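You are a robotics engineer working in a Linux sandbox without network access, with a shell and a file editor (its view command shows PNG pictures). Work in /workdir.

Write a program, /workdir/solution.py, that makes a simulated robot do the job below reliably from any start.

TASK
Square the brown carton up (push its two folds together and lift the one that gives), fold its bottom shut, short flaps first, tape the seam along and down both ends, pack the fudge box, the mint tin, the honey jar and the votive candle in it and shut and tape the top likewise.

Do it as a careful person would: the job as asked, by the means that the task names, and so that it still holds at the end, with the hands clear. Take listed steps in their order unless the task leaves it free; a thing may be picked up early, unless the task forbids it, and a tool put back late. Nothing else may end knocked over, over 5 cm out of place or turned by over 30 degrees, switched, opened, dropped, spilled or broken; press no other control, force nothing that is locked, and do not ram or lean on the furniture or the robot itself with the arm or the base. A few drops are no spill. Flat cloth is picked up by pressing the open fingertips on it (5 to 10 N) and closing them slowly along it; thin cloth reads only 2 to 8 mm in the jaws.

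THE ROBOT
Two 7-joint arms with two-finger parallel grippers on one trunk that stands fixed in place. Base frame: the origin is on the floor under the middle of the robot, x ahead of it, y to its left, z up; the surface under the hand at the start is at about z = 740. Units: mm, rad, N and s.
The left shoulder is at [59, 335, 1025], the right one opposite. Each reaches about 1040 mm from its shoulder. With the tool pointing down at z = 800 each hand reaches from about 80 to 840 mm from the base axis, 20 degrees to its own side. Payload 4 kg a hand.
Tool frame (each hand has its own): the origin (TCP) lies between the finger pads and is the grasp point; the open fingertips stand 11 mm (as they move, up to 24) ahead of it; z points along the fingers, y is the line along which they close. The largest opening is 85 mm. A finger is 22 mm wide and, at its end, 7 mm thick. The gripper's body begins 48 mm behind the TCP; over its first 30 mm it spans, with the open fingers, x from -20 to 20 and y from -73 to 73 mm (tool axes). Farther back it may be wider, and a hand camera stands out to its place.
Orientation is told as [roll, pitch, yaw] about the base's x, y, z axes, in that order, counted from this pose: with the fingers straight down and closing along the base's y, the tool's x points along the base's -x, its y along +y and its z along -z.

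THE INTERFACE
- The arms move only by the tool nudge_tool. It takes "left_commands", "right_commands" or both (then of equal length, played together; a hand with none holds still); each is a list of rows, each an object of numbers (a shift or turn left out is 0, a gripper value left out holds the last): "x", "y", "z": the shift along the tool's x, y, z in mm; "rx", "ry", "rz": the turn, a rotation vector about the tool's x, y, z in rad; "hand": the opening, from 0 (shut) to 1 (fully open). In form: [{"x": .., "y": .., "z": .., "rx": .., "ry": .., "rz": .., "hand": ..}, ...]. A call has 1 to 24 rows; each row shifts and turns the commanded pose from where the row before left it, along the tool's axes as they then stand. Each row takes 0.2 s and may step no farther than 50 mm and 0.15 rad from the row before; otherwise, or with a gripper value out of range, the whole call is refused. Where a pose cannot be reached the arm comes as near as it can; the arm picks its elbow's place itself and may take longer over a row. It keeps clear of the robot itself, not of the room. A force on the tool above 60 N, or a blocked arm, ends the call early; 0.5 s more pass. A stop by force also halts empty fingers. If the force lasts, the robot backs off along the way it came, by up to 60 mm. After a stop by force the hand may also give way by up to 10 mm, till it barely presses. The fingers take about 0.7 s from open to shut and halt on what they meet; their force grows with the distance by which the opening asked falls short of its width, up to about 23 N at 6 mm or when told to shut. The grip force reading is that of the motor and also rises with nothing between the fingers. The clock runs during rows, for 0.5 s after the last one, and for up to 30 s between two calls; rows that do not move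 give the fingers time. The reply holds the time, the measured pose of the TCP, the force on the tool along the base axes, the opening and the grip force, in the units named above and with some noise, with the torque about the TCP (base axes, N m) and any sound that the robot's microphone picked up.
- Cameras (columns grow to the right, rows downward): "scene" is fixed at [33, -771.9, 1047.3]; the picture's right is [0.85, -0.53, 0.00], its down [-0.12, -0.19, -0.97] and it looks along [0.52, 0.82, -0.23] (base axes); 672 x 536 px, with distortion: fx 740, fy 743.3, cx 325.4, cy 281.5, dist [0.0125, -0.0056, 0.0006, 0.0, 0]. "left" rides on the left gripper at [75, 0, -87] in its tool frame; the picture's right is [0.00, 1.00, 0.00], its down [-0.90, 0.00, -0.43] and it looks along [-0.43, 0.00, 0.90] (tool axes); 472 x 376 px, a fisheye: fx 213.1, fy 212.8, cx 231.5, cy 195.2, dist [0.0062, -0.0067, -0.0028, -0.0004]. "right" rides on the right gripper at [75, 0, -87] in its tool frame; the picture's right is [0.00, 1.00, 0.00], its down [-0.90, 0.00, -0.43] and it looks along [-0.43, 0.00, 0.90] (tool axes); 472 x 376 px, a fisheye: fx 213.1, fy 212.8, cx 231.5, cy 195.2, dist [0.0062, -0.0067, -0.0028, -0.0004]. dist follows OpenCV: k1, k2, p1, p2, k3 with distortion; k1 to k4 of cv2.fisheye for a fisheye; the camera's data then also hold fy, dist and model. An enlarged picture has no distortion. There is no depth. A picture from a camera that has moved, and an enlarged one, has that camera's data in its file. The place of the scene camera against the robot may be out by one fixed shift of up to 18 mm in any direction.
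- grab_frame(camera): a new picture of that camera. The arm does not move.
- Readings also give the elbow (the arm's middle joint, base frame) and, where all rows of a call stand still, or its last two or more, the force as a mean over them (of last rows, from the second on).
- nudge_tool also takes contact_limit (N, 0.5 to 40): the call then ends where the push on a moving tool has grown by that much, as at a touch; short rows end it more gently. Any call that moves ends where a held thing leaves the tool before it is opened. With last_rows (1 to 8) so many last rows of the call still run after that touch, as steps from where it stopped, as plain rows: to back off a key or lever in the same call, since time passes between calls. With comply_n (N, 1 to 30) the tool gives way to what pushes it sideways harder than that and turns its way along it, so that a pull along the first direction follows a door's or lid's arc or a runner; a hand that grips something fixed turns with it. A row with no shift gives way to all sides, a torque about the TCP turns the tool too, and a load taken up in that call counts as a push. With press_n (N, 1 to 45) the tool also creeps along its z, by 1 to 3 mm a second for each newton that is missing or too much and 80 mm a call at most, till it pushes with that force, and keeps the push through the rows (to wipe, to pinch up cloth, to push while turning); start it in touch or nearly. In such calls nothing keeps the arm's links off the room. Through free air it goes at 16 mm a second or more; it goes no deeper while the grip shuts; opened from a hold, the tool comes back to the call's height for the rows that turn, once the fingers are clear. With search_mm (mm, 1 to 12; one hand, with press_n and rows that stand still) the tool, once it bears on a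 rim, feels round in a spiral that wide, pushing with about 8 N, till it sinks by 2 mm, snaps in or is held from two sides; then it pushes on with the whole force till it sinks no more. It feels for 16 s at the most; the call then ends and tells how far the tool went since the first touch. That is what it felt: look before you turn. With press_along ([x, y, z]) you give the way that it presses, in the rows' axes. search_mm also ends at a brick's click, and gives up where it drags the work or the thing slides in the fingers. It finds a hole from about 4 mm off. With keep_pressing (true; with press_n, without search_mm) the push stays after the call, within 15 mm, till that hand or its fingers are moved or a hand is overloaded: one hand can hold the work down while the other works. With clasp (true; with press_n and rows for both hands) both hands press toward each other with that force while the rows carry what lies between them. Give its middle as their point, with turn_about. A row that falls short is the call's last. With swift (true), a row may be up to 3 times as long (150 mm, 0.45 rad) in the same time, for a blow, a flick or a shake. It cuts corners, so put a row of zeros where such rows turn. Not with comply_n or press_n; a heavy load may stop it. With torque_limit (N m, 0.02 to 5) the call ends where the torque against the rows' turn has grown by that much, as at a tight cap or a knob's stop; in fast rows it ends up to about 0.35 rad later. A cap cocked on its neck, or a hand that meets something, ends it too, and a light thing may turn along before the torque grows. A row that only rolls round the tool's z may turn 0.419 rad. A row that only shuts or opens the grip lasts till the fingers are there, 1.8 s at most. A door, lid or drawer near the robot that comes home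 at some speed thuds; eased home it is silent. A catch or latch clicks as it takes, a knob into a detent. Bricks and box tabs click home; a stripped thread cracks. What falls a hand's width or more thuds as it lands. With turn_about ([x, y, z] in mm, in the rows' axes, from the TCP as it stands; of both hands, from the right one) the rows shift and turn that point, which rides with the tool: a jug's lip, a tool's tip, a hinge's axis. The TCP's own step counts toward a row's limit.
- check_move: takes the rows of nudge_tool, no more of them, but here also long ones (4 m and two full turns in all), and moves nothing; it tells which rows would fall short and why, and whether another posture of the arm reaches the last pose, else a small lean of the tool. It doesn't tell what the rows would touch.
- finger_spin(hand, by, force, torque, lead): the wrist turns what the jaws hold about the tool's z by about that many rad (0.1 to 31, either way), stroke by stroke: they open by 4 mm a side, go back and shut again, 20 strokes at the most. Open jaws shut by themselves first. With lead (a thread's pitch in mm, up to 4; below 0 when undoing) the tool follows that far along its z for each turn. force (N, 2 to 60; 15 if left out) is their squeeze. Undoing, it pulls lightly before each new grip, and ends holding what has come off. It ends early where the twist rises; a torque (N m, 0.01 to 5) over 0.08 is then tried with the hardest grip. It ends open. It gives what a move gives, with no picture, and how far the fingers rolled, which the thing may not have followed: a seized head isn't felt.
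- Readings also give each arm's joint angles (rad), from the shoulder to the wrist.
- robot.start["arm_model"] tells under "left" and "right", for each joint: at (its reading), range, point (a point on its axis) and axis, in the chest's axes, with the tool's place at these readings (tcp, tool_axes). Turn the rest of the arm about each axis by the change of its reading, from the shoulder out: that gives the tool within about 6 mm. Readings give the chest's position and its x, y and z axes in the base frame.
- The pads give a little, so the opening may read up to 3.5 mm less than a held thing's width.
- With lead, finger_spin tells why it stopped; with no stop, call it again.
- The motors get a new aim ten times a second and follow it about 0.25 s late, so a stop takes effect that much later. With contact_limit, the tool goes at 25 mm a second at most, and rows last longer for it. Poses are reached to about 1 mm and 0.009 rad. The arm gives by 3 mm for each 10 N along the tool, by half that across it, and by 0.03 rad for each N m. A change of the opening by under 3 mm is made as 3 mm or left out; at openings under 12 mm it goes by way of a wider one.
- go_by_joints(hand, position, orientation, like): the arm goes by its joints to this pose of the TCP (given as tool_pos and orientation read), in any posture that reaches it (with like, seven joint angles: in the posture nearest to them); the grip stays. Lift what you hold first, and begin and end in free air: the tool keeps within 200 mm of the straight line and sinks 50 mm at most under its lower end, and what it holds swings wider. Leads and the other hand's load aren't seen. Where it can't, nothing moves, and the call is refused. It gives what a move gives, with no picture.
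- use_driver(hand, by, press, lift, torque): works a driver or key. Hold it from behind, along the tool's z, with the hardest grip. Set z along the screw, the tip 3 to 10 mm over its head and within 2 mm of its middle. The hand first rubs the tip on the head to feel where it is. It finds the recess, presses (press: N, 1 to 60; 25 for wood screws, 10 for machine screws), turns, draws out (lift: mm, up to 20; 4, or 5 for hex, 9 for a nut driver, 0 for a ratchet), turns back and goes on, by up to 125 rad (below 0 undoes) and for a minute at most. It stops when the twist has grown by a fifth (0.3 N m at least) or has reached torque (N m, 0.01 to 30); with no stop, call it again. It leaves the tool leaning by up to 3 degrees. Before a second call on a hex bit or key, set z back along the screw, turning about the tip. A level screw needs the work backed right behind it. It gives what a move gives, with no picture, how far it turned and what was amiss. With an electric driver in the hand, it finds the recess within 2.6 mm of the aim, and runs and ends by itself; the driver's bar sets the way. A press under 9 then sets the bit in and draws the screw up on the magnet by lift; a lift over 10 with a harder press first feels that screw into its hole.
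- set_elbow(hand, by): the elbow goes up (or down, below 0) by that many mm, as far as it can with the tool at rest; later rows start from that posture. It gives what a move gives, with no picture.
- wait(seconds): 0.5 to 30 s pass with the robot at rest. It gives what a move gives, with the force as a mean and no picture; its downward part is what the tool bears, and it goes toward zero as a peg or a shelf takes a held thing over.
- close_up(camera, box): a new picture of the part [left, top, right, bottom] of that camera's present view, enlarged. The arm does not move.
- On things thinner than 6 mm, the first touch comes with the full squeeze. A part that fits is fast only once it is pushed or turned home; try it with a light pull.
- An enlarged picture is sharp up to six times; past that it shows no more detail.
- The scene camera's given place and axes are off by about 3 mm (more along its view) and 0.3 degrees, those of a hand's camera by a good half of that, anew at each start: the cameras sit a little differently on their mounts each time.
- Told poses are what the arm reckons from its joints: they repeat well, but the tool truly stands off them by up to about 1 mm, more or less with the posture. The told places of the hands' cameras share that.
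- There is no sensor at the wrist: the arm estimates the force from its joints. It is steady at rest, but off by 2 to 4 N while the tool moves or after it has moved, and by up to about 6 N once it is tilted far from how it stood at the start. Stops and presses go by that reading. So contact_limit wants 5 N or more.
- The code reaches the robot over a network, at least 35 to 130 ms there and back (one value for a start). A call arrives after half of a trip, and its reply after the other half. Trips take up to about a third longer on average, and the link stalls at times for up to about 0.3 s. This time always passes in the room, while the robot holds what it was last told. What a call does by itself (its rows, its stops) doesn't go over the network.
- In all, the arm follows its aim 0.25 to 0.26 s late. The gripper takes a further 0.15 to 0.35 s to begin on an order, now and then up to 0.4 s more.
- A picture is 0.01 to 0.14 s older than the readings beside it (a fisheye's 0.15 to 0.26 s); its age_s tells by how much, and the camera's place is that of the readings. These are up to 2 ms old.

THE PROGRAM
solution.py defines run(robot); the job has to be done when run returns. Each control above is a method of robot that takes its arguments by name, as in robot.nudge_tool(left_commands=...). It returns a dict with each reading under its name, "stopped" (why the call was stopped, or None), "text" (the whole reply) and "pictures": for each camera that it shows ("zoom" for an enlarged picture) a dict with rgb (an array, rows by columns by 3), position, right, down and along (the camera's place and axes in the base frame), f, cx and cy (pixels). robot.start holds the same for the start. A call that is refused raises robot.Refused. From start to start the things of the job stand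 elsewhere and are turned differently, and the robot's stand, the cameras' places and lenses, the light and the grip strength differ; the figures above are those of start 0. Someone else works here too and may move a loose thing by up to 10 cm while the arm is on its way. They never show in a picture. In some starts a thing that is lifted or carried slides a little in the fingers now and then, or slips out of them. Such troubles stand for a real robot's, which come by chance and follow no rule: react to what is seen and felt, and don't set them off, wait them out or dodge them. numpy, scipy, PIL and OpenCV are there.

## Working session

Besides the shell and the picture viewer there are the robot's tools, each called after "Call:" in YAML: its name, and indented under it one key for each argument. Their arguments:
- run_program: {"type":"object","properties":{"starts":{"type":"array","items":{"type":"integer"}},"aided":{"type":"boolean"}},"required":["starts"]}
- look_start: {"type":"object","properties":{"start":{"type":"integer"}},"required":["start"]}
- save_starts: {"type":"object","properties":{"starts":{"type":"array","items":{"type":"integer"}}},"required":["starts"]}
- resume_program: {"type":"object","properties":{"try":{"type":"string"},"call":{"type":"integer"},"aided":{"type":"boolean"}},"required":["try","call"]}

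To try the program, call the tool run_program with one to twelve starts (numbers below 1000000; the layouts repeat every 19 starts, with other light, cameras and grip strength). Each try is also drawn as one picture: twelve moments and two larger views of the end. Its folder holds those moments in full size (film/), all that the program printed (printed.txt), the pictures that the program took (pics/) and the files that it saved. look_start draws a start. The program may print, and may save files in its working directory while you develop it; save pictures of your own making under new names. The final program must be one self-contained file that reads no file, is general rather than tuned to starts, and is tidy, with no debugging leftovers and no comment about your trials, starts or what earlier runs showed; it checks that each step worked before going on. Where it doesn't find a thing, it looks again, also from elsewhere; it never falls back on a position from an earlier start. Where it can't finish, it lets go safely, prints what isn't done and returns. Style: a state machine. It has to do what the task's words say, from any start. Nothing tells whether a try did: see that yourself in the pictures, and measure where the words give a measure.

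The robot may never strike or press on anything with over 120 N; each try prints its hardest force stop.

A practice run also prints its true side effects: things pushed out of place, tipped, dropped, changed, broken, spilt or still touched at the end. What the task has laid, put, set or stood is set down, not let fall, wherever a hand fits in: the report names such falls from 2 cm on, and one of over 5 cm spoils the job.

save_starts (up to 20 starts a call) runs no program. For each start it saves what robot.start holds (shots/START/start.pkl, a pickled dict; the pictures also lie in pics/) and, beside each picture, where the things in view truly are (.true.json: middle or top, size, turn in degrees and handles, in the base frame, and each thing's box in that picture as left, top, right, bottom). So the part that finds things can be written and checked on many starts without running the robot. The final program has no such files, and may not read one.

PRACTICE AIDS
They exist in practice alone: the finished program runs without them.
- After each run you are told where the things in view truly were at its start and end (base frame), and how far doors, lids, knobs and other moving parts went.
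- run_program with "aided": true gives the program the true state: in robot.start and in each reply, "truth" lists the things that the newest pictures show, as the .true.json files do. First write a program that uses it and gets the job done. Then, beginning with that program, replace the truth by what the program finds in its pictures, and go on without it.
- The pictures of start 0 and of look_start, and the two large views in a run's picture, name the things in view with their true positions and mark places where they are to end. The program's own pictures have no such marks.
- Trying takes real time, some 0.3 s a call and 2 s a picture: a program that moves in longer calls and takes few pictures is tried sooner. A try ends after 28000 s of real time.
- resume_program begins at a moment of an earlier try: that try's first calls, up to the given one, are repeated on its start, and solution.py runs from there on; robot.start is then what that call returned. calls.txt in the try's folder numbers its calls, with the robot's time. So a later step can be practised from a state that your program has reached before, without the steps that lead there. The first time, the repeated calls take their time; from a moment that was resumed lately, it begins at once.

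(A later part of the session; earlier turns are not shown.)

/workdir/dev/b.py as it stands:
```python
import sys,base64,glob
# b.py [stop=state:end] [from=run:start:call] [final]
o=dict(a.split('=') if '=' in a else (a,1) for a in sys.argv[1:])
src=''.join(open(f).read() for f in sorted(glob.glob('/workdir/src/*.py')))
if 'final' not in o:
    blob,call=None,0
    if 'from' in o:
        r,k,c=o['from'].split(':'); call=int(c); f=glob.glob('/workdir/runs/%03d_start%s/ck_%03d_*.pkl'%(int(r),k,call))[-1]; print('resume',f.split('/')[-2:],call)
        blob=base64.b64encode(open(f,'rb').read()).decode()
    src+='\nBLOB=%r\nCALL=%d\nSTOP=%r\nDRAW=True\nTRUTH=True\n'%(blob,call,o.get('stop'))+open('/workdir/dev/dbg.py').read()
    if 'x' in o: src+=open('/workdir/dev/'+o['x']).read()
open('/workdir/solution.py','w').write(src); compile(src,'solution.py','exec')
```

Call:
resume_program:
  try: "058_start25"
  call: 87
  aided: true

```text
start 25: the program ran to its end; ended at 199 s after 19 calls; force stops 0; side effects: none; picture: runs/075_start25/film.png
truly, at the start (base frame, mm): brown carton middle [435.0, -125.0, 742.0], turned -90.0 degrees; fudge box middle [465.0, 105.0, 755.0], turned -111.0 degrees; brown carton inside top [390.0, -125.0, 818.0], turned -90.0 degrees; mint tin middle [608.0, -8.0, 752.0], turned -43.0 degrees; honey jar middle [637.0, 164.0, 761.0], turned -59.0 degrees; votive candle middle [367.0, 227.0, 759.0], turned -26.0 degrees; brown carton back top flap middle [524.0, -275.0, 751.0], turned to 0.0 degrees (shut 90.0, open 0.0); brown carton back wall middle [435.0, -275.0, 751.0], turned to 178.0 degrees (shut 90.0, open 0.0); brown carton front top flap middle [524.0, -125.0, 742.0], turned to 0.0 degrees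 (shut 90.0, open 0.0); brown carton left top flap middle [520.0, -90.0, 748.0], turned to 0.0 degrees (shut 90.0, open 0.0); brown carton back bottom flap middle [346.0, -275.0, 751.0], turned to 0.0 degrees (shut 90.0, open 0.0); leaflet middle [779.0, -200.0, 873.0], turned -90.0 degrees; brown carton left wall middle [435.0, -90.0, 748.0], turned to 2.0 degrees (shut 90.0, open 0.0); brown carton front bottom flap middle [346.0, -125.0, 742.0], turned to 0.0 degrees (shut 90.0, open 0.0); brown carton left bottom flap middle [350.0, -90.0, 748.0], turned to 0.0 degrees (shut 90.0, open 0.0); green tape gun middle [439.0, -541.0, 769.0], turned 10.0 degrees
truly, at the end (base frame, mm): brown carton middle [365.0, -200.0, 866.0], turned -86.0 degrees; fudge box middle [465.0, 105.0, 755.0], turned -111.0 degrees; mint tin middle [608.0, -8.0, 752.0], turned -43.0 degrees; honey jar middle [637.0, 164.0, 761.0], turned -59.0 degrees; votive candle middle [367.0, 227.0, 759.0], turned -26.0 degrees; green tape gun middle [438.0, -622.0, 769.0], turned 149.0 degrees; brown carton left wall middle [435.0, -87.0, 866.0], turned to 87.4 degrees (shut 90.0, open 0.0); brown carton left bottom flap middle [436.0, -125.0, 913.0], turned to 90.8 degrees (shut 90.0, open 0.0); brown carton right wall middle [450.0, -310.0, 866.0], turned to 87.4 degrees (shut 90.0, open 0.0); brown carton front bottom flap middle [395.0, -198.0, 941.0], turned to 51.4 degrees (shut 90.0, open 0.0); brown carton left top flap middle [435.0, -87.0, 782.0], turned to 0.0 degrees (shut 90.0, open 0.0); brown carton right bottom flap middle [449.0, -272.0, 912.0], turned to 91.6 degrees (shut 90.0, open 0.0); brown carton back bottom flap middle [490.0, -198.0, 942.0], turned to 50.2 degrees (shut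 90.0, open 0.0); brown carton right top flap middle [449.0, -310.0, 782.0], turned to -0.0 degrees (shut 90.0, open 0.0); brown carton back wall middle [519.0, -196.0, 866.0], turned to 92.6 degrees (shut 90.0, open 0.0); bundle of envelopes middle [870.0, -670.0, 747.0], turned -98.0 degrees
truly, parts that move: brown carton back top flap turns from 90 (shut) to 0 (open) degrees: 0 at the start, 0 to 0.6 on the way, 0.5 at the end; brown carton back wall turns from 90 (shut) to 0 (open) degrees: 178 at the start, 45 to 178 on the way, 92.6 at the end; brown carton front top flap turns from 90 (shut) to 0 (open) degrees: 0 at the start, 0 to 1.9 on the way, 0.3 at the end; brown carton left top flap turns from 90 (shut) to 0 (open) degrees: 0 at the start, 0 to 0 on the way, 0 at the end; brown carton back bottom flap turns from 90 (shut) to 0 (open) degrees: 0 at the start, 0 to 88.5 on the way, 50.2 at the end; brown carton left wall turns from 90 (shut) to 0 (open) degrees: 2 at the start, 2 to 135 on the way, 87.4 at the end; brown carton front bottom flap turns from 90 (shut) to 0 (open) degrees: 0 at the start, 0 to 90.3 on the way, 51.4 at the end; brown carton left bottom flap turns from 90 (shut) to 0 (open) degrees: 0 at the start, 0 to 150.7 on the way, 90.8 at the end
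Not done: tape the bottom, turn the carton over, pack the fudge box, pack the mint tin, pack the honey jar, pack the votive candle, fold the top shut, tape the top
```

```bash
cd /workdir; grep -v "fit " runs/075_start25/log.txt | cut -c1-110; cd dev; python3 b.py; OMP_NUM_THREADS=1 timeout 500 python3 fake.py 2>&1 | grep -v "\[\]$" | cut -c1-200
```

```text
STATE topple_gun bottom call 87 carton [ 442.3 -197.7    3.7] station [ 440. -200.    0.]
 #88 t168 topple_gun:1424  R F[-0 -0 0] e[0 0 -0] g85 q[0.1 1.0 1.5 1.5 -1.0 1.5 -1.6] E[408 -298 1260] C(442 
 #89 t168 topple_gun:1424  R F[1 0 1] e[-0 1 0] g85 q[0.1 1.0 1.4 1.6 -1.0 1.5 -1.6] E[418 -298 1243] C(442 -1
 #90 t171 feel_down:1460  R F[-1 -0 1] e[-0 0 0] g85 q[0.1 1.1 1.4 1.6 -1.1 1.4 -1.5] E[437 -299 1209] C(442 -
 #91 t173 topple_gun:1426  R F[-1 -0 1] e[-0 -0 -0] g54 q[0.1 1.1 1.4 1.6 -1.1 1.4 -1.5] E[437 -300 1209] C(44
    MOVED green tape gun [ 443. -611.  786.] [ 479. -575.  805.] yaw 140.0 tilt 90
 #93 t179 topple_gun:1427  R F[1 1 -4] e[1 -0 -0] g54 q[0.1 0.7 1.0 1.8 -0.7 1.0 0.5] E[347 -309 1332] C(442 -
 #94 t181 topple_gun:1428  R F[-2 -0 -4] e[0 -0 -0] g54 q[-0.3 0.6 0.4 1.8 -0.3 0.8 0.1] E[283 -393 1376] C(44
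    TXT right hand out of reach, approached as far as the arm can: row 1
 #95 t182 topple_gun:1428  R F[-2 -0 -4] e[0 -0 -0] g54 q[-0.2 0.6 0.4 1.8 -0.3 0.8 0.1] E[284 -393 1376] C(44
    TXT right hand out of reach, approached as far as the arm can: row 1
    MOVED green tape gun [ 479. -575.  805.] [ 451. -608.  799.] yaw 145.0 tilt 42
 #96 t186 topple_gun:1429  R F[-2 2 -6] e[0 -0 -1] g54 q[-1.2 0.9 -0.0 1.7 -0.8 1.2 1.0] E[178 -628 1297] C(44
    MOVED green tape gun [ 451. -608.  799.] [ 444. -615.  786.] yaw 145.0 tilt 39
 #97 t187 topple_gun:1430  R F[-1 2 -2] e[0 -1 1] g85 q[-1.2 0.9 -0.0 1.7 -0.8 1.2 1.0] E[178 -628 1298] C(442
    MOVED green tape gun [ 444. -615.  786.] [ 438. -622.  769.] yaw 149.0 tilt 0
 #99 t190 topple_gun:1431  R F[-2 3 -2] e[-0 -1 1] g85 q[-1.2 0.8 0.0 1.6 -0.7 1.3 1.0] E[158 -623 1310] C(442
 #100 t192 topple_gun:1432  R F[-2 1 -0] e[1 -0 1] g85 q[-0.4 0.3 0.2 1.4 -0.1 1.4 -0.1] E[185 -390 1422] C(44
STATE spot_gun bottom call 100 carton [ 442.3 -197.7    3.7] station [ 440. -200.    0.]
 #101 t194 spot_gun:1391  L F[1 -0 0] e[1 -0 -0] g85 q[-0.2 0.2 -0.8 1.6 0.2 1.4 -0.7] E[140 354 1437] R F[-1 
 #103 pic right C(442 -198 866) y4 t90 bb=50 fb=51 lb=90 rb=91 rw=87
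 #104 t197 spot_gun:1391  L F[0 -1 -0] e[1 -0 0] g85 q[-0.2 0.2 -0.8 1.6 0.2 1.4 -0.7] E[140 354 1437] R F[-2 
 #106 pic right C(442 -198 866) y4 t90 bb=50 fb=51 lb=90 rb=91 rw=87
STATE tape bottom call 106 carton [ 442.3 -197.7    3.7] station [ 440. -200.    0.]
```

Call:
run_program:
  starts: [93,96,98,99,100,101,102,103,104,105,106,107]

```text
start 93: the program ran to its end; ended at 730 s after 372 calls; force stops 0; side effects: none; picture: runs/076_start93/film.png
truly, at the start (base frame, mm): brown carton middle [444.0, -214.0, 742.0], turned -93.0 degrees; fudge box middle [352.0, 119.0, 755.0], turned -146.0 degrees; brown carton inside top [400.0, -211.0, 818.0], turned -93.0 degrees; mint tin middle [416.0, -1.0, 752.0], turned -93.0 degrees; honey jar middle [381.0, 242.0, 761.0], turned 90.0 degrees; votive candle middle [523.0, 44.0, 759.0], turned 50.0 degrees; brown carton back wall middle [435.0, -364.0, 751.0], turned to 178.0 degrees (shut 90.0, open 0.0); brown carton back top flap middle [524.0, -369.0, 751.0], turned to 0.0 degrees (shut 90.0, open 0.0); brown carton back bottom flap middle [347.0, -358.0, 751.0], turned to 0.0 degrees (shut 90.0, open 0.0); brown carton left wall middle [446.0, -179.0, 748.0], turned to 2.0 degrees (shut 90.0, open 0.0); brown carton front top flap middle [533.0, -219.0, 742.0], turned to 0.0 degrees (shut 90.0, open 0.0); brown carton left top flap middle [531.0, -184.0, 748.0], turned to 0.0 degrees (shut 90.0, open 0.0); brown carton front bottom flap middle [356.0, -209.0, 742.0], turned to 0.0 degrees (shut 90.0, open 0.0); brown carton left bottom flap middle [362.0, -174.0, 748.0], turned to 0.0 degrees (shut 90.0, open 0.0); green tape gun middle [446.0, -563.0, 769.0], turned 19.0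 degrees; leaflet middle [766.0, -133.0, 873.0], turned -71.0 degrees
truly, at the end (base frame, mm): brown carton middle [524.0, -202.0, 792.0], turned -89.0 degrees; green tape gun middle [465.0, -563.0, 769.0], turned 18.0 degrees; brown carton right top flap middle [447.0, -280.0, 839.0], turned to 90.7 degrees (shut 90.0, open 0.0); brown carton right wall middle [449.0, -318.0, 792.0], turned to 87.5 degrees (shut 90.0, open 0.0); brown carton left top flap middle [447.0, -133.0, 838.0], turned to 91.4 degrees (shut 90.0, open 0.0); brown carton left wall middle [445.0, -95.0, 792.0], turned to 87.5 degrees (shut 90.0, open 0.0); brown carton back top flap middle [408.0, -210.0, 843.0], turned to 90.2 degrees (shut 90.0, open 0.0); brown carton front top flap middle [486.0, -202.0, 843.0], turned to 90.3 degrees (shut 90.0, open 0.0); brown carton back wall middle [370.0, -211.0, 792.0], turned to 92.5 degrees (shut 90.0, open 0.0)
truly, parts that move: brown carton back wall turns from 90 (shut) to 0 (open) degrees: 178 at the start, 45 to 178 on the way, 92.5 at the end; brown carton back top flap turns from 90 (shut) to 0 (open) degrees: 0 at the start, 0 to 90.4 on the way, 90.2 at the end; brown carton back bottom flap turns from 90 (shut) to 0 (open) degrees: 0 at the start, 0 to 90.4 on the way, 90 at the end; brown carton left wall turns from 90 (shut) to 0 (open) degrees: 2 at the start, 2 to 135 on the way, 87.5 at the end; brown carton front top flap turns from 90 (shut) to 0 (open) degrees: 0 at the start, 0 to 90.4 on the way, 90.3 at the end; brown carton left top flap turns from 90 (shut) to 0 (open) degrees: 0 at the start, 0 to 151.8 on the way, 91.4 at the end; brown carton front bottom flap turns from 90 (shut) to 0 (open) degrees: 0 at the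 start, 0 to 90.3 on the way, 90 at the end; brown carton left bottom flap turns from 90 (shut) to 0 (open) degrees: 0 at the start, 0 to 150.2 on the way, 89.7 at the end
The carton is packed and taped.

start 96: the program ran to its end; ended at 764 s after 417 calls; force stops 0; side effects: none; picture: runs/076_start96/film.png
truly, at the start (base frame, mm): brown carton middle [387.0, -66.0, 742.0], turned -114.0 degrees; fudge box middle [497.0, 124.0, 755.0], turned 94.0 degrees; brown carton inside top [347.0, -48.0, 818.0], turned -114.0 degrees; mint tin middle [487.0, 235.0, 752.0], turned 107.0 degrees; honey jar middle [610.0, 76.0, 761.0], turned 104.0 degrees; votive candle middle [394.0, 161.0, 759.0], turned -100.0 degrees; brown carton back top flap middle [408.0, -239.0, 751.0], turned to 0.0 degrees (shut 90.0, open 0.0); brown carton front top flap middle [468.0, -103.0, 742.0], turned to 0.0 degrees (shut 90.0, open 0.0); brown carton left top flap middle [479.0, -69.0, 748.0], turned to 0.0 degrees (shut 90.0, open 0.0); leaflet middle [761.0, -134.0, 873.0], turned -90.0 degrees; brown carton back wall middle [326.0, -203.0, 751.0], turned to 178.0 degrees (shut 90.0, open 0.0); brown carton left wall middle [402.0, -34.0, 748.0], turned to 2.0 degrees (shut 90.0, open 0.0); brown carton back bottom flap middle [245.0, -167.0, 751.0], turned to 0.0 degrees (shut 90.0, open 0.0); brown carton left bottom flap middle [324.0, 0.0, 748.0], turned to 0.0 degrees (shut 90.0, open 0.0); brown carton front bottom flap middle [306.0, -30.0, 742.0], turned to 0.0 degrees (shut 90.0, open 0.0); green tape gun middle [423.0, -517.0, 769.0], turned 9.0 degrees
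truly, at the end (base frame, mm): brown carton middle [520.0, -193.0, 792.0], turned -89.0 degrees; green tape gun middle [429.0, -521.0, 769.0], turned 8.0 degrees; brown carton right top flap middle [444.0, -272.0, 839.0], turned to 90.6 degrees (shut 90.0, open 0.0); brown carton left top flap middle [444.0, -124.0, 839.0], turned to 90.7 degrees (shut 90.0, open 0.0); brown carton left wall middle [441.0, -86.0, 792.0], turned to 87.4 degrees (shut 90.0, open 0.0); brown carton right wall middle [446.0, -310.0, 792.0], turned to 87.4 degrees (shut 90.0, open 0.0); brown carton back top flap middle [405.0, -202.0, 843.0], turned to 90.2 degrees (shut 90.0, open 0.0); brown carton front top flap middle [482.0, -194.0, 843.0], turned to 90.3 degrees (shut 90.0, open 0.0)
truly, parts that move: brown carton back top flap turns from 90 (shut) to 0 (open) degrees: 0 at the start, 0 to 90.4 on the way, 90.2 at the end; brown carton front top flap turns from 90 (shut) to 0 (open) degrees: 0 at the start, 0 to 90.3 on the way, 90.3 at the end; brown carton left top flap turns from 90 (shut) to 0 (open) degrees: 0 at the start, 0 to 150.8 on the way, 90.7 at the end; brown carton back wall turns from 90 (shut) to 0 (open) degrees: 178 at the start, 45 to 178 on the way, 92.6 at the end; brown carton left wall turns from 90 (shut) to 0 (open) degrees: 2 at the start, 2 to 135 on the way, 87.4 at the end; brown carton back bottom flap turns from 90 (shut) to 0 (open) degrees: 0 at the start, 0 to 90.4 on the way, 90 at the end; brown carton left bottom flap turns from 90 (shut) to 0 (open) degrees: 0 at the start, 0 to 153.5 on the way, 89.7 at the end; brown carton front bottom flap turns from 90 (shut) to 0 (open) degrees: 0 at the start, 0 to 90.4 on the way, 90 at the end
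tape (top): the tape gun slipped out of the right hand
tape (top): the tape gun slipped out of the right hand
The carton is packed and taped.

start 98: the program ran to its end; ended at 699 s after 386 calls; force stops 0; side effects: none; picture: runs/076_start98/film.png
truly, at the start (base frame, mm): brown carton middle [392.0, -99.0, 742.0], turned -86.0 degrees; fudge box middle [490.0, 198.0, 755.0], turned 110.0 degrees; brown carton inside top [348.0, -103.0, 818.0], turned -86.0 degrees; mint tin middle [384.0, 156.0, 752.0], turned -149.0 degrees; honey jar middle [376.0, 245.0, 761.0], turned 41.0 degrees; votive candle middle [620.0, 64.0, 759.0], turned -145.0 degrees; brown carton back top flap middle [492.0, -242.0, 751.0], turned to 0.0 degrees (shut 90.0, open 0.0); brown carton front top flap middle [481.0, -93.0, 742.0], turned to 0.0 degrees (shut 90.0, open 0.0); brown carton left top flap middle [474.0, -58.0, 748.0], turned to 0.0 degrees (shut 90.0, open 0.0); brown carton back wall middle [403.0, -249.0, 751.0], turned to 178.0 degrees (shut 90.0, open 0.0); brown carton left wall middle [389.0, -64.0, 748.0], turned to 2.0 degrees (shut 90.0, open 0.0); brown carton back bottom flap middle [315.0, -256.0, 751.0], turned to 0.0 degrees (shut 90.0, open 0.0); brown carton front bottom flap middle [303.0, -106.0, 742.0], turned to 0.0 degrees (shut 90.0, open 0.0); brown carton left bottom flap middle [305.0, -71.0, 748.0], turned to 0.0 degrees (shut 90.0, open 0.0); leaflet middle [817.0, -114.0, 873.0], turned -91.0 degrees; green tape gun middle [556.0, -506.0, 769.0], turned 3.0 degrees
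truly, at the end (base frame, mm): brown carton middle [515.0, -191.0, 792.0], turned -87.0 degrees; green tape gun middle [559.0, -506.0, 769.0], turned 2.0 degrees; brown carton right top flap middle [440.0, -271.0, 839.0], turned to 90.6 degrees (shut 90.0, open 0.0); brown carton left top flap middle [437.0, -124.0, 838.0], turned to 92.4 degrees (shut 90.0, open 0.0); brown carton left wall middle [433.0, -86.0, 792.0], turned to 87.4 degrees (shut 90.0, open 0.0); brown carton right wall middle [444.0, -309.0, 792.0], turned to 87.4 degrees (shut 90.0, open 0.0); brown carton back top flap middle [400.0, -203.0, 843.0], turned to 90.2 degrees (shut 90.0, open 0.0); brown carton front top flap middle [477.0, -193.0, 843.0], turned to 90.4 degrees (shut 90.0, open 0.0); brown carton back wall middle [362.0, -204.0, 792.0], turned to 92.6 degrees (shut 90.0, open 0.0)
truly, parts that move: brown carton back top flap turns from 90 (shut) to 0 (open) degrees: 0 at the start, 0 to 90.3 on the way, 90.2 at the end; brown carton front top flap turns from 90 (shut) to 0 (open) degrees: 0 at the start, 0 to 90.4 on the way, 90.4 at the end; brown carton left top flap turns from 90 (shut) to 0 (open) degrees: 0 at the start, 0 to 153.6 on the way, 92.4 at the end; brown carton back wall turns from 90 (shut) to 0 (open) degrees: 178 at the start, 45 to 178 on the way, 92.6 at the end; brown carton left wall turns from 90 (shut) to 0 (open) degrees: 2 at the start, 2 to 135 on the way, 87.4 at the end; brown carton back bottom flap turns from 90 (shut) to 0 (open) degrees: 0 at the start, 0 to 90.4 on the way, 90 at the end; brown carton front bottom flap turns from 90 (shut) to 0 (open) degrees: 0 at the start, 0 to 90.4 on the way, 90 at the end; brown carton left bottom flap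 turns from 90 (shut) to 0 (open) degrees: 0 at the start, 0 to 152.3 on the way, 89.7 at the end
pack (top): the mint tin has been moved
The carton is packed and taped.

start 99: the program ran to its end; ended at 760 s after 378 calls; force stops 0; side effects: none; picture: runs/076_start99/film.png
truly, at the start (base frame, mm): brown carton middle [374.0, -35.0, 742.0], turned -92.0 degrees; fudge box middle [603.0, 212.0, 755.0], turned 156.0 degrees; brown carton inside top [330.0, -33.0, 818.0], turned -92.0 degrees; mint tin middle [361.0, 170.0, 752.0], turned -12.0 degrees; honey jar middle [269.0, 194.0, 761.0], turned -107.0 degrees; votive candle middle [381.0, 281.0, 759.0], turned 18.0 degrees; brown carton back top flap middle [458.0, -188.0, 751.0], turned to 0.0 degrees (shut 90.0, open 0.0); brown carton back wall middle [369.0, -185.0, 751.0], turned to 178.0 degrees (shut 90.0, open 0.0); leaflet middle [671.0, -88.0, 873.0], turned -92.0 degrees; brown carton front top flap middle [463.0, -38.0, 742.0], turned to 0.0 degrees (shut 90.0, open 0.0); brown carton left top flap middle [460.0, -3.0, 748.0], turned to 0.0 degrees (shut 90.0, open 0.0); brown carton left wall middle [375.0, 0.0, 748.0], turned to 2.0 degrees (shut 90.0, open 0.0); brown carton back bottom flap middle [281.0, -182.0, 751.0], turned to 0.0 degrees (shut 90.0, open 0.0); brown carton front bottom flap middle [286.0, -32.0, 742.0], turned to 0.0 degrees (shut 90.0, open 0.0); brown carton left bottom flap middle [291.0, 3.0, 748.0], turned to 0.0 degrees (shut 90.0, open 0.0); marker pen middle [820.0, 400.0, 749.0], turned -58.0 degrees
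truly, at the end (base frame, mm): brown carton middle [480.0, -157.0, 792.0], turned -91.0 degrees; green tape gun middle [421.0, -399.0, 769.0], turned -5.0 degrees; brown carton right top flap middle [400.0, -233.0, 839.0], turned to 90.8 degrees (shut 90.0, open 0.0); brown carton right wall middle [401.0, -271.0, 792.0], turned to 87.4 degrees (shut 90.0, open 0.0); brown carton left top flap middle [405.0, -85.0, 837.0], turned to 93.4 degrees (shut 90.0, open 0.0); brown carton left wall middle [404.0, -47.0, 792.0], turned to 87.4 degrees (shut 90.0, open 0.0); brown carton back top flap middle [364.0, -162.0, 843.0], turned to 90.2 degrees (shut 90.0, open 0.0); brown carton front top flap middle [441.0, -156.0, 843.0], turned to 90.4 degrees (shut 90.0, open 0.0)
truly, parts that move: brown carton back top flap turns from 90 (shut) to 0 (open) degrees: 0 at the start, 0 to 90.3 on the way, 90.2 at the end; brown carton back wall turns from 90 (shut) to 0 (open) degrees: 178 at the start, 45 to 178 on the way, 92.6 at the end; brown carton front top flap turns from 90 (shut) to 0 (open) degrees: 0 at the start, -0.3 to 90.4 on the way, 90.4 at the end; brown carton left top flap turns from 90 (shut) to 0 (open) degrees: 0 at the start, 0 to 155.2 on the way, 93.4 at the end; brown carton left wall turns from 90 (shut) to 0 (open) degrees: 2 at the start, 2 to 135 on the way, 87.4 at the end; brown carton back bottom flap turns from 90 (shut) to 0 (open) degrees: 0 at the start, 0 to 90.4 on the way, 90 at the end; brown carton front bottom flap turns from 90 (shut) to 0 (open) degrees: 0 at the start, 0 to 90.4 on the way, 90 at the end; brown carton left bottom flap turns from 90 (shut) to 0 (open) degrees: 0 at the start, 0 to 150.6 on the way, 89.7 at the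 end
The carton is packed and taped.

start 100: the program ran to its end; ended at 746 s after 379 calls; force stops 0; side effects: none; picture: runs/076_start100/film.png
truly, at the start (base frame, mm): brown carton middle [417.0, -267.0, 742.0], turned -86.0 degrees; fudge box middle [464.0, -42.0, 755.0], turned 66.0 degrees; brown carton inside top [372.0, -270.0, 818.0], turned -86.0 degrees; mint tin middle [452.0, 122.0, 752.0], turned -136.0 degrees; honey jar middle [294.0, -90.0, 761.0], turned 102.0 degrees; votive candle middle [295.0, 16.0, 759.0], turned 15.0 degrees; brown carton back top flap middle [516.0, -410.0, 751.0], turned to 0.0 degrees (shut 90.0, open 0.0); brown carton back wall middle [427.0, -417.0, 751.0], turned to 178.0 degrees (shut 90.0, open 0.0); brown carton right top flap middle [514.0, -446.0, 744.0], turned to -0.0 degrees (shut 90.0, open 0.0); brown carton right wall middle [430.0, -452.0, 744.0], turned to 2.0 degrees (shut 90.0, open 0.0); green tape gun middle [454.0, -636.0, 769.0], turned 5.0 degrees; brown carton back bottom flap middle [339.0, -423.0, 751.0], turned to 0.0 degrees (shut 90.0, open 0.0); brown carton right bottom flap middle [345.0, -458.0, 744.0], turned to -0.0 degrees (shut 90.0, open 0.0); brown carton front top flap middle [505.0, -261.0, 742.0], turned to 0.0 degrees (shut 90.0, open 0.0); brown carton left top flap middle [499.0, -226.0, 748.0], turned to 0.0 degrees (shut 90.0, open 0.0); brown carton left wall middle [414.0, -232.0, 748.0], turned to 2.0 degrees (shut 90.0, open 0.0)
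truly, at the end (base frame, mm): brown carton middle [537.0, -246.0, 792.0], turned -90.0 degrees; green tape gun middle [472.0, -638.0, 769.0], turned 4.0 degrees; brown carton right top flap middle [458.0, -322.0, 839.0], turned to 90.4 degrees (shut 90.0, open 0.0); brown carton left top flap middle [461.0, -175.0, 838.0], turned to 92.2 degrees (shut 90.0, open 0.0); brown carton right wall middle [459.0, -361.0, 792.0], turned to 87.4 degrees (shut 90.0, open 0.0); brown carton left wall middle [460.0, -137.0, 792.0], turned to 87.4 degrees (shut 90.0, open 0.0); brown carton back top flap middle [421.0, -252.0, 843.0], turned to 90.2 degrees (shut 90.0, open 0.0); brown carton front top flap middle [498.0, -246.0, 843.0], turned to 90.3 degrees (shut 90.0, open 0.0)
truly, parts that move: brown carton back top flap turns from 90 (shut) to 0 (open) degrees: 0 at the start, 0 to 90.3 on the way, 90.2 at the end; brown carton back wall turns from 90 (shut) to 0 (open) degrees: 178 at the start, 45 to 178 on the way, 92.6 at the end; brown carton right top flap turns from 90 (shut) to 0 (open) degrees: -0 at the start, -0 to 149.6 on the way, 90.4 at the end; brown carton right wall turns from 90 (shut) to 0 (open) degrees: 2 at the start, 2 to 135 on the way, 87.4 at the end; brown carton back bottom flap turns from 90 (shut) to 0 (open) degrees: 0 at the start, 0 to 90.4 on the way, 90 at the end; brown carton right bottom flap turns from 90 (shut) to 0 (open) degrees: -0 at the start, -0 to 153 on the way, 89.7 at the end; brown carton front top flap turns from 90 (shut) to 0 (open) degrees: 0 at the start, 0 to 90.4 on the way, 90.3 at the end; brown carton left top flap turns from 90 (shut) to 0 (open) degrees: 0 at the start, 0 to 153.1 on the way, 92.2 at the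 end
The carton is packed and taped.

start 101: the program ran to its end; ended at 907 s after 533 calls; force stops 0; side effects: none; picture: runs/076_start101/film.png
truly, at the start (base frame, mm): fudge box middle [465.0, 105.0, 755.0], turned -111.0 degrees; brown carton inside top [390.0, -125.0, 818.0], turned -90.0 degrees; mint tin middle [608.0, -8.0, 752.0], turned -43.0 degrees; honey jar middle [637.0, 164.0, 761.0], turned -59.0 degrees; votive candle middle [367.0, 227.0, 759.0], turned -26.0 degrees; brown carton back top flap middle [524.0, -275.0, 751.0], turned to 0.0 degrees (shut 90.0, open 0.0); brown carton back wall middle [435.0, -275.0, 751.0], turned to 178.0 degrees (shut 90.0, open 0.0); brown carton right top flap middle [520.0, -310.0, 744.0], turned to -0.0 degrees (shut 90.0, open 0.0); brown carton right wall middle [435.0, -310.0, 744.0], turned to 2.0 degrees (shut 90.0, open 0.0); brown carton front top flap middle [524.0, -125.0, 742.0], turned to 0.0 degrees (shut 90.0, open 0.0); brown carton left top flap middle [520.0, -90.0, 748.0], turned to 0.0 degrees (shut 90.0, open 0.0); brown carton back bottom flap middle [346.0, -275.0, 751.0], turned to 0.0 degrees (shut 90.0, open 0.0); brown carton left wall middle [435.0, -90.0, 748.0], turned to 2.0 degrees (shut 90.0, open 0.0); brown carton right bottom flap middle [350.0, -310.0, 744.0], turned to -0.0 degrees (shut 90.0, open 0.0); brown carton front bottom flap middle [346.0, -125.0, 742.0], turned to 0.0 degrees (shut 90.0, open 0.0); leaflet middle [779.0, -200.0, 873.0], turned -90.0 degrees
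truly, at the end (base frame, mm): brown carton middle [367.0, -205.0, 866.0], turned -84.0 degrees; fudge box middle [465.0, 105.0, 755.0], turned -111.0 degrees; brown carton inside top [443.0, -197.0, 911.0], turned -84.0 degrees; mint tin middle [608.0, -8.0, 752.0], turned -43.0 degrees; honey jar middle [637.0, 164.0, 761.0], turned -59.0 degrees; votive candle middle [367.0, 227.0, 759.0], turned -26.0 degrees; green tape gun middle [623.0, -797.0, 767.0], turned -151.0 degrees; brown carton left wall middle [431.0, -89.0, 866.0], turned to 87.4 degrees (shut 90.0, open 0.0); brown carton left bottom flap middle [434.0, -127.0, 912.0], turned to 91.7 degrees (shut 90.0, open 0.0); brown carton left top flap middle [431.0, -89.0, 782.0], turned to -0.0 degrees (shut 90.0, open 0.0); brown carton front bottom flap middle [405.0, -201.0, 917.0], turned to 90.3 degrees (shut 90.0, open 0.0); brown carton back bottom flap middle [483.0, -199.0, 917.0], turned to 90.3 degrees (shut 90.0, open 0.0); brown carton back wall middle [521.0, -195.0, 866.0], turned to 92.6 degrees (shut 90.0, open 0.0); bundle of envelopes middle [870.0, -670.0, 747.0], turned -98.0 degrees; brown carton right wall middle [456.0, -311.0, 866.0], turned to 87.4 degrees (shut 90.0, open 0.0)
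truly, parts that move: brown carton back top flap turns from 90 (shut) to 0 (open) degrees: 0 at the start, 0 to 1.6 on the way, 1.3 at the end; brown carton back wall turns from 90 (shut) to 0 (open) degrees: 178 at the start, 45 to 178 on the way, 92.6 at the end; brown carton right top flap turns from 90 (shut) to 0 (open) degrees: -0 at the start, -0 to -0 on the way, 0 at the end; brown carton right wall turns from 90 (shut) to 0 (open) degrees: 2 at the start, 2 to 135 on the way, 87.4 at the end; brown carton front top flap turns from 90 (shut) to 0 (open) degrees: 0 at the start, 0 to 1.4 on the way, 0.5 at the end; brown carton left top flap turns from 90 (shut) to 0 (open) degrees: 0 at the start, 0 to 0 on the way, -0 at the end; brown carton back bottom flap turns from 90 (shut) to 0 (open) degrees: 0 at the start, 0 to 90.3 on the way, 90.3 at the end; brown carton left wall turns from 90 (shut) to 0 (open) degrees: 2 at the start, 2 to 135 on the way, 87.4 at the end
tape (bottom): the tape gun slipped out of the right hand
spot_gun (bottom): the tape gun does not lie where it did
tape (bottom): the tape gun slipped out of the right hand
spot_gun (bottom): the tape gun does not lie where it did
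flip_gun (bottom): right hand out of reach, approached as far as the arm can: row 2 (row 2: joint 4 at its end (1 is at the shoulder); short by 13.0 mm and 0.017 rad)
spot_gun (bottom): the tape gun does not lie where it did
flip_gun (bottom): right hand out of reach, approached as far as the arm can: row 2 (row 2: joint 4 at its end (1 is at the shoulder); short by 13.0 mm and 0.017 rad)
spot_gun (bottom): the tape gun does not lie where it did
flip_gun (bottom): right hand out of reach, approached as far as the arm can: row 2 (row 2: joint 4 at its end (1 is at the shoulder); short by 14.0 mm and 0.017 rad)
spot_gun (bottom): the tape gun does not lie where it did
flip_gun (bottom): right hand out of reach, approached as far as the arm can: row 2 (row 2: joint 4 at its end (1 is at the shoulder); short by 13.0 mm and 0.017 rad)
spot_gun (bottom): the tape gun does not lie where it did
flip_gun (bottom): right hand out of reach, approached as far as the arm can: row 2 (row 2: joint 4 at its end (1 is at the shoulder); short by 13.0 mm and 0.017 rad)
spot_gun (bottom): the tape gun does not lie where it did
flip_gun (bottom): right hand out of reach, approached as far as the arm can: row 2 (row 2: joint 4 at its end (1 is at the shoulder); short by 13.0 mm and 0.017 rad)
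spot_gun (bottom): the tape gun does not lie where it did
flip_gun (bottom): right hand out of reach, approached as far as the arm can: row 2 (row 2: joint 4 at its end (1 is at the shoulder); short by 13.0 mm and 0.017 rad)
spot_gun (bottom): the tape gun does not lie where it did
flip_gun (bottom): right hand out of reach, approached as far as the arm can: row 2 (row 2: joint 4 at its end (1 is at the shoulder); short by 13.0 mm and 0.017 rad)
spot_gun (bottom): the tape gun does not lie where it did
Not done: turn the carton over, pack the fudge box, pack the mint tin, pack the honey jar, pack the votive candle, fold the top shut, tape the top

start 102: the program ran to its end; ended at 708 s after 377 calls; force stops 0; side effects: none; picture: runs/076_start102/film.png
truly, at the start (base frame, mm): brown carton middle [502.0, -146.0, 742.0], turned -113.0 degrees; fudge box middle [540.0, 170.0, 755.0], turned 110.0 degrees; brown carton inside top [461.0, -129.0, 818.0], turned -113.0 degrees; mint tin middle [455.0, 71.0, 752.0], turned -73.0 degrees; honey jar middle [565.0, 45.0, 761.0], turned 3.0 degrees; votive candle middle [656.0, 103.0, 759.0], turned 38.0 degrees; brown carton back top flap middle [525.0, -319.0, 751.0], turned to 0.0 degrees (shut 90.0, open 0.0); brown carton back wall middle [444.0, -284.0, 751.0], turned to 178.0 degrees (shut 90.0, open 0.0); brown carton front top flap middle [584.0, -181.0, 742.0], turned to 0.0 degrees (shut 90.0, open 0.0); brown carton left top flap middle [594.0, -147.0, 748.0], turned to 0.0 degrees (shut 90.0, open 0.0); brown carton back bottom flap middle [362.0, -249.0, 751.0], turned to 0.0 degrees (shut 90.0, open 0.0); brown carton right bottom flap middle [352.0, -283.0, 744.0], turned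 to -0.0 degrees (shut 90.0, open 0.0); brown carton left wall middle [516.0, -114.0, 748.0], turned to 2.0 degrees (shut 90.0, open 0.0); leaflet middle [854.0, -205.0, 873.0], turned -88.0 degrees; brown carton left bottom flap middle [438.0, -81.0, 748.0], turned to 0.0 degrees (shut 90.0, open 0.0); brown carton front bottom flap middle [421.0, -111.0, 742.0], turned to 0.0 degrees (shut 90.0, open 0.0)
truly, at the end (base frame, mm): brown carton middle [517.0, -193.0, 792.0], turned -88.0 degrees; brown carton right top flap middle [441.0, -273.0, 839.0], turned to 90.7 degrees (shut 90.0, open 0.0); brown carton left top flap middle [440.0, -125.0, 838.0], turned to 92.4 degrees (shut 90.0, open 0.0); brown carton left wall middle [437.0, -87.0, 792.0], turned to 87.4 degrees (shut 90.0, open 0.0); brown carton right wall middle [444.0, -311.0, 792.0], turned to 87.4 degrees (shut 90.0, open 0.0); green tape gun middle [562.0, -682.0, 769.0], turned 28.0 degrees; brown carton back top flap middle [402.0, -203.0, 843.0], turned to 90.2 degrees (shut 90.0, open 0.0); brown carton front top flap middle [479.0, -194.0, 843.0], turned to 90.4 degrees (shut 90.0, open 0.0); brown carton left bottom flap middle [440.0, -125.0, 745.0], turned to 89.7 degrees (shut 90.0, open 0.0); brown carton back wall middle [364.0, -205.0, 792.0], turned to 92.6 degrees (shut 90.0, open 0.0)
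truly, parts that move: brown carton back top flap turns from 90 (shut) to 0 (open) degrees: 0 at the start, 0 to 90.3 on the way, 90.2 at the end; brown carton back wall turns from 90 (shut) to 0 (open) degrees: 178 at the start, 45 to 178 on the way, 92.6 at the end; brown carton front top flap turns from 90 (shut) to 0 (open) degrees: 0 at the start, 0 to 90.4 on the way, 90.4 at the end; brown carton left top flap turns from 90 (shut) to 0 (open) degrees: 0 at the start, 0 to 153.5 on the way, 92.4 at the end; brown carton back bottom flap turns from 90 (shut) to 0 (open) degrees: 0 at the start, 0 to 90.4 on the way, 90 at the end; brown carton right bottom flap turns from 90 (shut) to 0 (open) degrees: -0 at the start, -0 to 152.7 on the way, 89.7 at the end; brown carton left wall turns from 90 (shut) to 0 (open) degrees: 2 at the start, 2 to 135 on the way, 87.4 at the end; brown carton left bottom flap turns from 90 (shut) to 0 (open) degrees: 0 at the start, 0 to 151.5 on the way, 89.7 at the end
The carton is packed and taped.

start 103: the program ran to its end; ended at 716 s after 375 calls; force stops 0; side effects: none; picture: runs/076_start103/film.png
truly, at the start (base frame, mm): brown carton middle [385.0, -75.0, 742.0], turned -90.0 degrees; fudge box middle [570.0, 153.0, 755.0], turned -160.0 degrees; brown carton inside top [340.0, -75.0, 818.0], turned -90.0 degrees; mint tin middle [381.0, 174.0, 752.0], turned -168.0 degrees; honey jar middle [494.0, 275.0, 761.0], turned 158.0 degrees; votive candle middle [243.0, 197.0, 759.0], turned -108.0 degrees; leaflet middle [729.0, -150.0, 873.0], turned -90.0 degrees; brown carton front top flap middle [474.0, -75.0, 742.0], turned to 0.0 degrees (shut 90.0, open 0.0); brown carton left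 top flap middle [470.0, -40.0, 748.0], turned to 0.0 degrees (shut 90.0, open 0.0); brown carton back top flap middle [474.0, -225.0, 751.0], turned to 0.0 degrees (shut 90.0, open 0.0); brown carton left wall middle [385.0, -40.0, 748.0], turned to 2.0 degrees (shut 90.0, open 0.0); brown carton back wall middle [385.0, -225.0, 751.0], turned to 178.0 degrees (shut 90.0, open 0.0); brown carton left bottom flap middle [300.0, -40.0, 748.0], turned to 0.0 degrees (shut 90.0, open 0.0); brown carton front bottom flap middle [296.0, -75.0, 742.0], turned to 0.0 degrees (shut 90.0, open 0.0); brown carton back bottom flap middle [296.0, -225.0, 751.0], turned to 0.0 degrees (shut 90.0, open 0.0); marker pen middle [820.0, 350.0, 749.0], turned -58.0 degrees
truly, at the end (base frame, mm): brown carton middle [518.0, -195.0, 792.0], turned -89.0 degrees; green tape gun middle [393.0, -492.0, 769.0], turned 9.0 degrees; brown carton right top flap middle [441.0, -273.0, 839.0], turned to 90.6 degrees (shut 90.0, open 0.0); brown carton left top flap middle [441.0, -126.0, 839.0], turned to 90.6 degrees (shut 90.0, open 0.0); brown carton right wall middle [444.0, -311.0, 792.0], turned to 87.5 degrees (shut 90.0, open 0.0); brown carton left wall middle [439.0, -88.0, 792.0], turned to 87.5 degrees (shut 90.0, open 0.0); brown carton back top flap middle [403.0, -204.0, 843.0], turned to 90.2 degrees (shut 90.0, open 0.0); brown carton front top flap middle [480.0, -196.0, 843.0], turned to 90.3 degrees (shut 90.0, open 0.0)
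truly, parts that move: brown carton front top flap turns from 90 (shut) to 0 (open) degrees: 0 at the start, 0 to 90.4 on the way, 90.3 at the end; brown carton left top flap turns from 90 (shut) to 0 (open) degrees: 0 at the start, 0 to 150.6 on the way, 90.6 at the end; brown carton back top flap turns from 90 (shut) to 0 (open) degrees: 0 at the start, 0 to 90.4 on the way, 90.2 at the end; brown carton left wall turns from 90 (shut) to 0 (open) degrees: 2 at the start, 2 to 135 on the way, 87.5 at the end; brown carton back wall turns from 90 (shut) to 0 (open) degrees: 178 at the start, 45 to 178 on the way, 92.5 at the end; brown carton left bottom flap turns from 90 (shut) to 0 (open) degrees: 0 at the start, 0 to 150.2 on the way, 89.7 at the end; brown carton front bottom flap turns from 90 (shut) to 0 (open) degrees: 0 at the start, 0 to 90.3 on the way, 90 at the end; brown carton back bottom flap turns from 90 (shut) to 0 (open) degrees: 0 at the start, 0 to 90.3 on the way, 90 at the end
The carton is packed and taped.

start 104: the program ran to its end; ended at 699 s after 372 calls; force stops 0; side effects: none; picture: runs/076_start104/film.png
truly, at the start (base frame, mm): fudge box middle [519.0, 400.0, 755.0], turned -129.0 degrees; brown carton inside top [522.0, 88.0, 818.0], turned -95.0 degrees; mint tin middle [371.0, 146.0, 752.0], turned 138.0 degrees; honey jar middle [661.0, 246.0, 761.0], turned 72.0 degrees; votive candle middle [583.0, 252.0, 759.0], turned 179.0 degrees; brown carton back bottom flap middle [465.0, -58.0, 751.0], turned to 0.0 degrees (shut 90.0, open 0.0); brown carton right bottom flap middle [466.0, -94.0, 744.0], turned to -0.0 degrees (shut 90.0, open 0.0); brown carton front bottom flap middle [478.0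, 91.0, 742.0], turned to 0.0 degrees (shut 90.0, open 0.0); brown carton back wall middle [554.0, -66.0, 751.0], turned to 178.0 degrees (shut 90.0, open 0.0); brown carton left bottom flap middle [484.0, 126.0, 748.0], turned to 0.0 degrees (shut 90.0, open 0.0); brown carton right wall middle [551.0, -101.0, 744.0], turned to 2.0 degrees (shut 90.0, open 0.0); brown carton left wall middle [569.0, 119.0, 748.0], turned to 2.0 degrees (shut 90.0, open 0.0); brown carton back top flap middle [642.0, -73.0, 751.0], turned to 0.0 degrees (shut 90.0, open 0.0); brown carton right top flap middle [636.0, -108.0, 744.0], turned to -0.0 degrees (shut 90.0, open 0.0); brown carton front top flap middle [655.0, 77.0, 742.0], turned to 0.0 degrees (shut 90.0, open 0.0); brown carton left top flap middle [654.0, 112.0, 748.0], turned to 0.0 degrees (shut 90.0, open 0.0)
truly, at the end (base frame, mm): brown carton middle [505.0, -163.0, 792.0], turned -88.0 degrees; green tape gun middle [525.0, -406.0, 769.0], turned 24.0 degrees; brown carton left top flap middle [428.0, -96.0, 838.0], turned to 91.2 degrees (shut 90.0, open 0.0); brown carton right top flap middle [430.0, -243.0, 839.0], turned to 90.7 degrees (shut 90.0, open 0.0); brown carton left wall middle [424.0, -58.0, 792.0], turned to 87.4 degrees (shut 90.0, open 0.0); brown carton right wall middle [433.0, -281.0, 792.0], turned to 87.4 degrees (shut 90.0, open 0.0); brown carton back top flap middle [390.0, -174.0, 843.0], turned to 90.2 degrees (shut 90.0, open 0.0); brown carton front top flap middle [467.0, -165.0, 843.0], turned to 90.3 degrees (shut 90.0, open 0.0)
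truly, parts that move: brown carton back bottom flap turns from 90 (shut) to 0 (open) degrees: 0 at the start, 0 to 90.4 on the way, 90 at the end; brown carton right bottom flap turns from 90 (shut) to 0 (open) degrees: -0 at the start, -0 to 152 on the way, 89.7 at the end; brown carton front bottom flap turns from 90 (shut) to 0 (open) degrees: 0 at the start, 0 to 90.4 on the way, 90 at the end; brown carton back wall turns from 90 (shut) to 0 (open) degrees: 178 at the start, 45 to 178 on the way, 92.6 at the end; brown carton left bottom flap turns from 90 (shut) to 0 (open) degrees: 0 at the start, 0 to 153.6 on the way, 89.7 at the end; brown carton right wall turns from 90 (shut) to 0 (open) degrees: 2 at the start, 2 to 135 on the way, 87.4 at the end; brown carton left wall turns from 90 (shut) to 0 (open) degrees: 2 at the start, 2 to 135 on the way, 87.4 at the end; brown carton back top flap turns from 90 (shut) to 0 (open) degrees: 0 at the start, 0 to 90.4 on the way, 90.2 at the end
The carton is packed and taped.

start 105: the program ran to its end; ended at 712 s after 369 calls; force stops 0; side effects: none; picture: runs/076_start105/film.png
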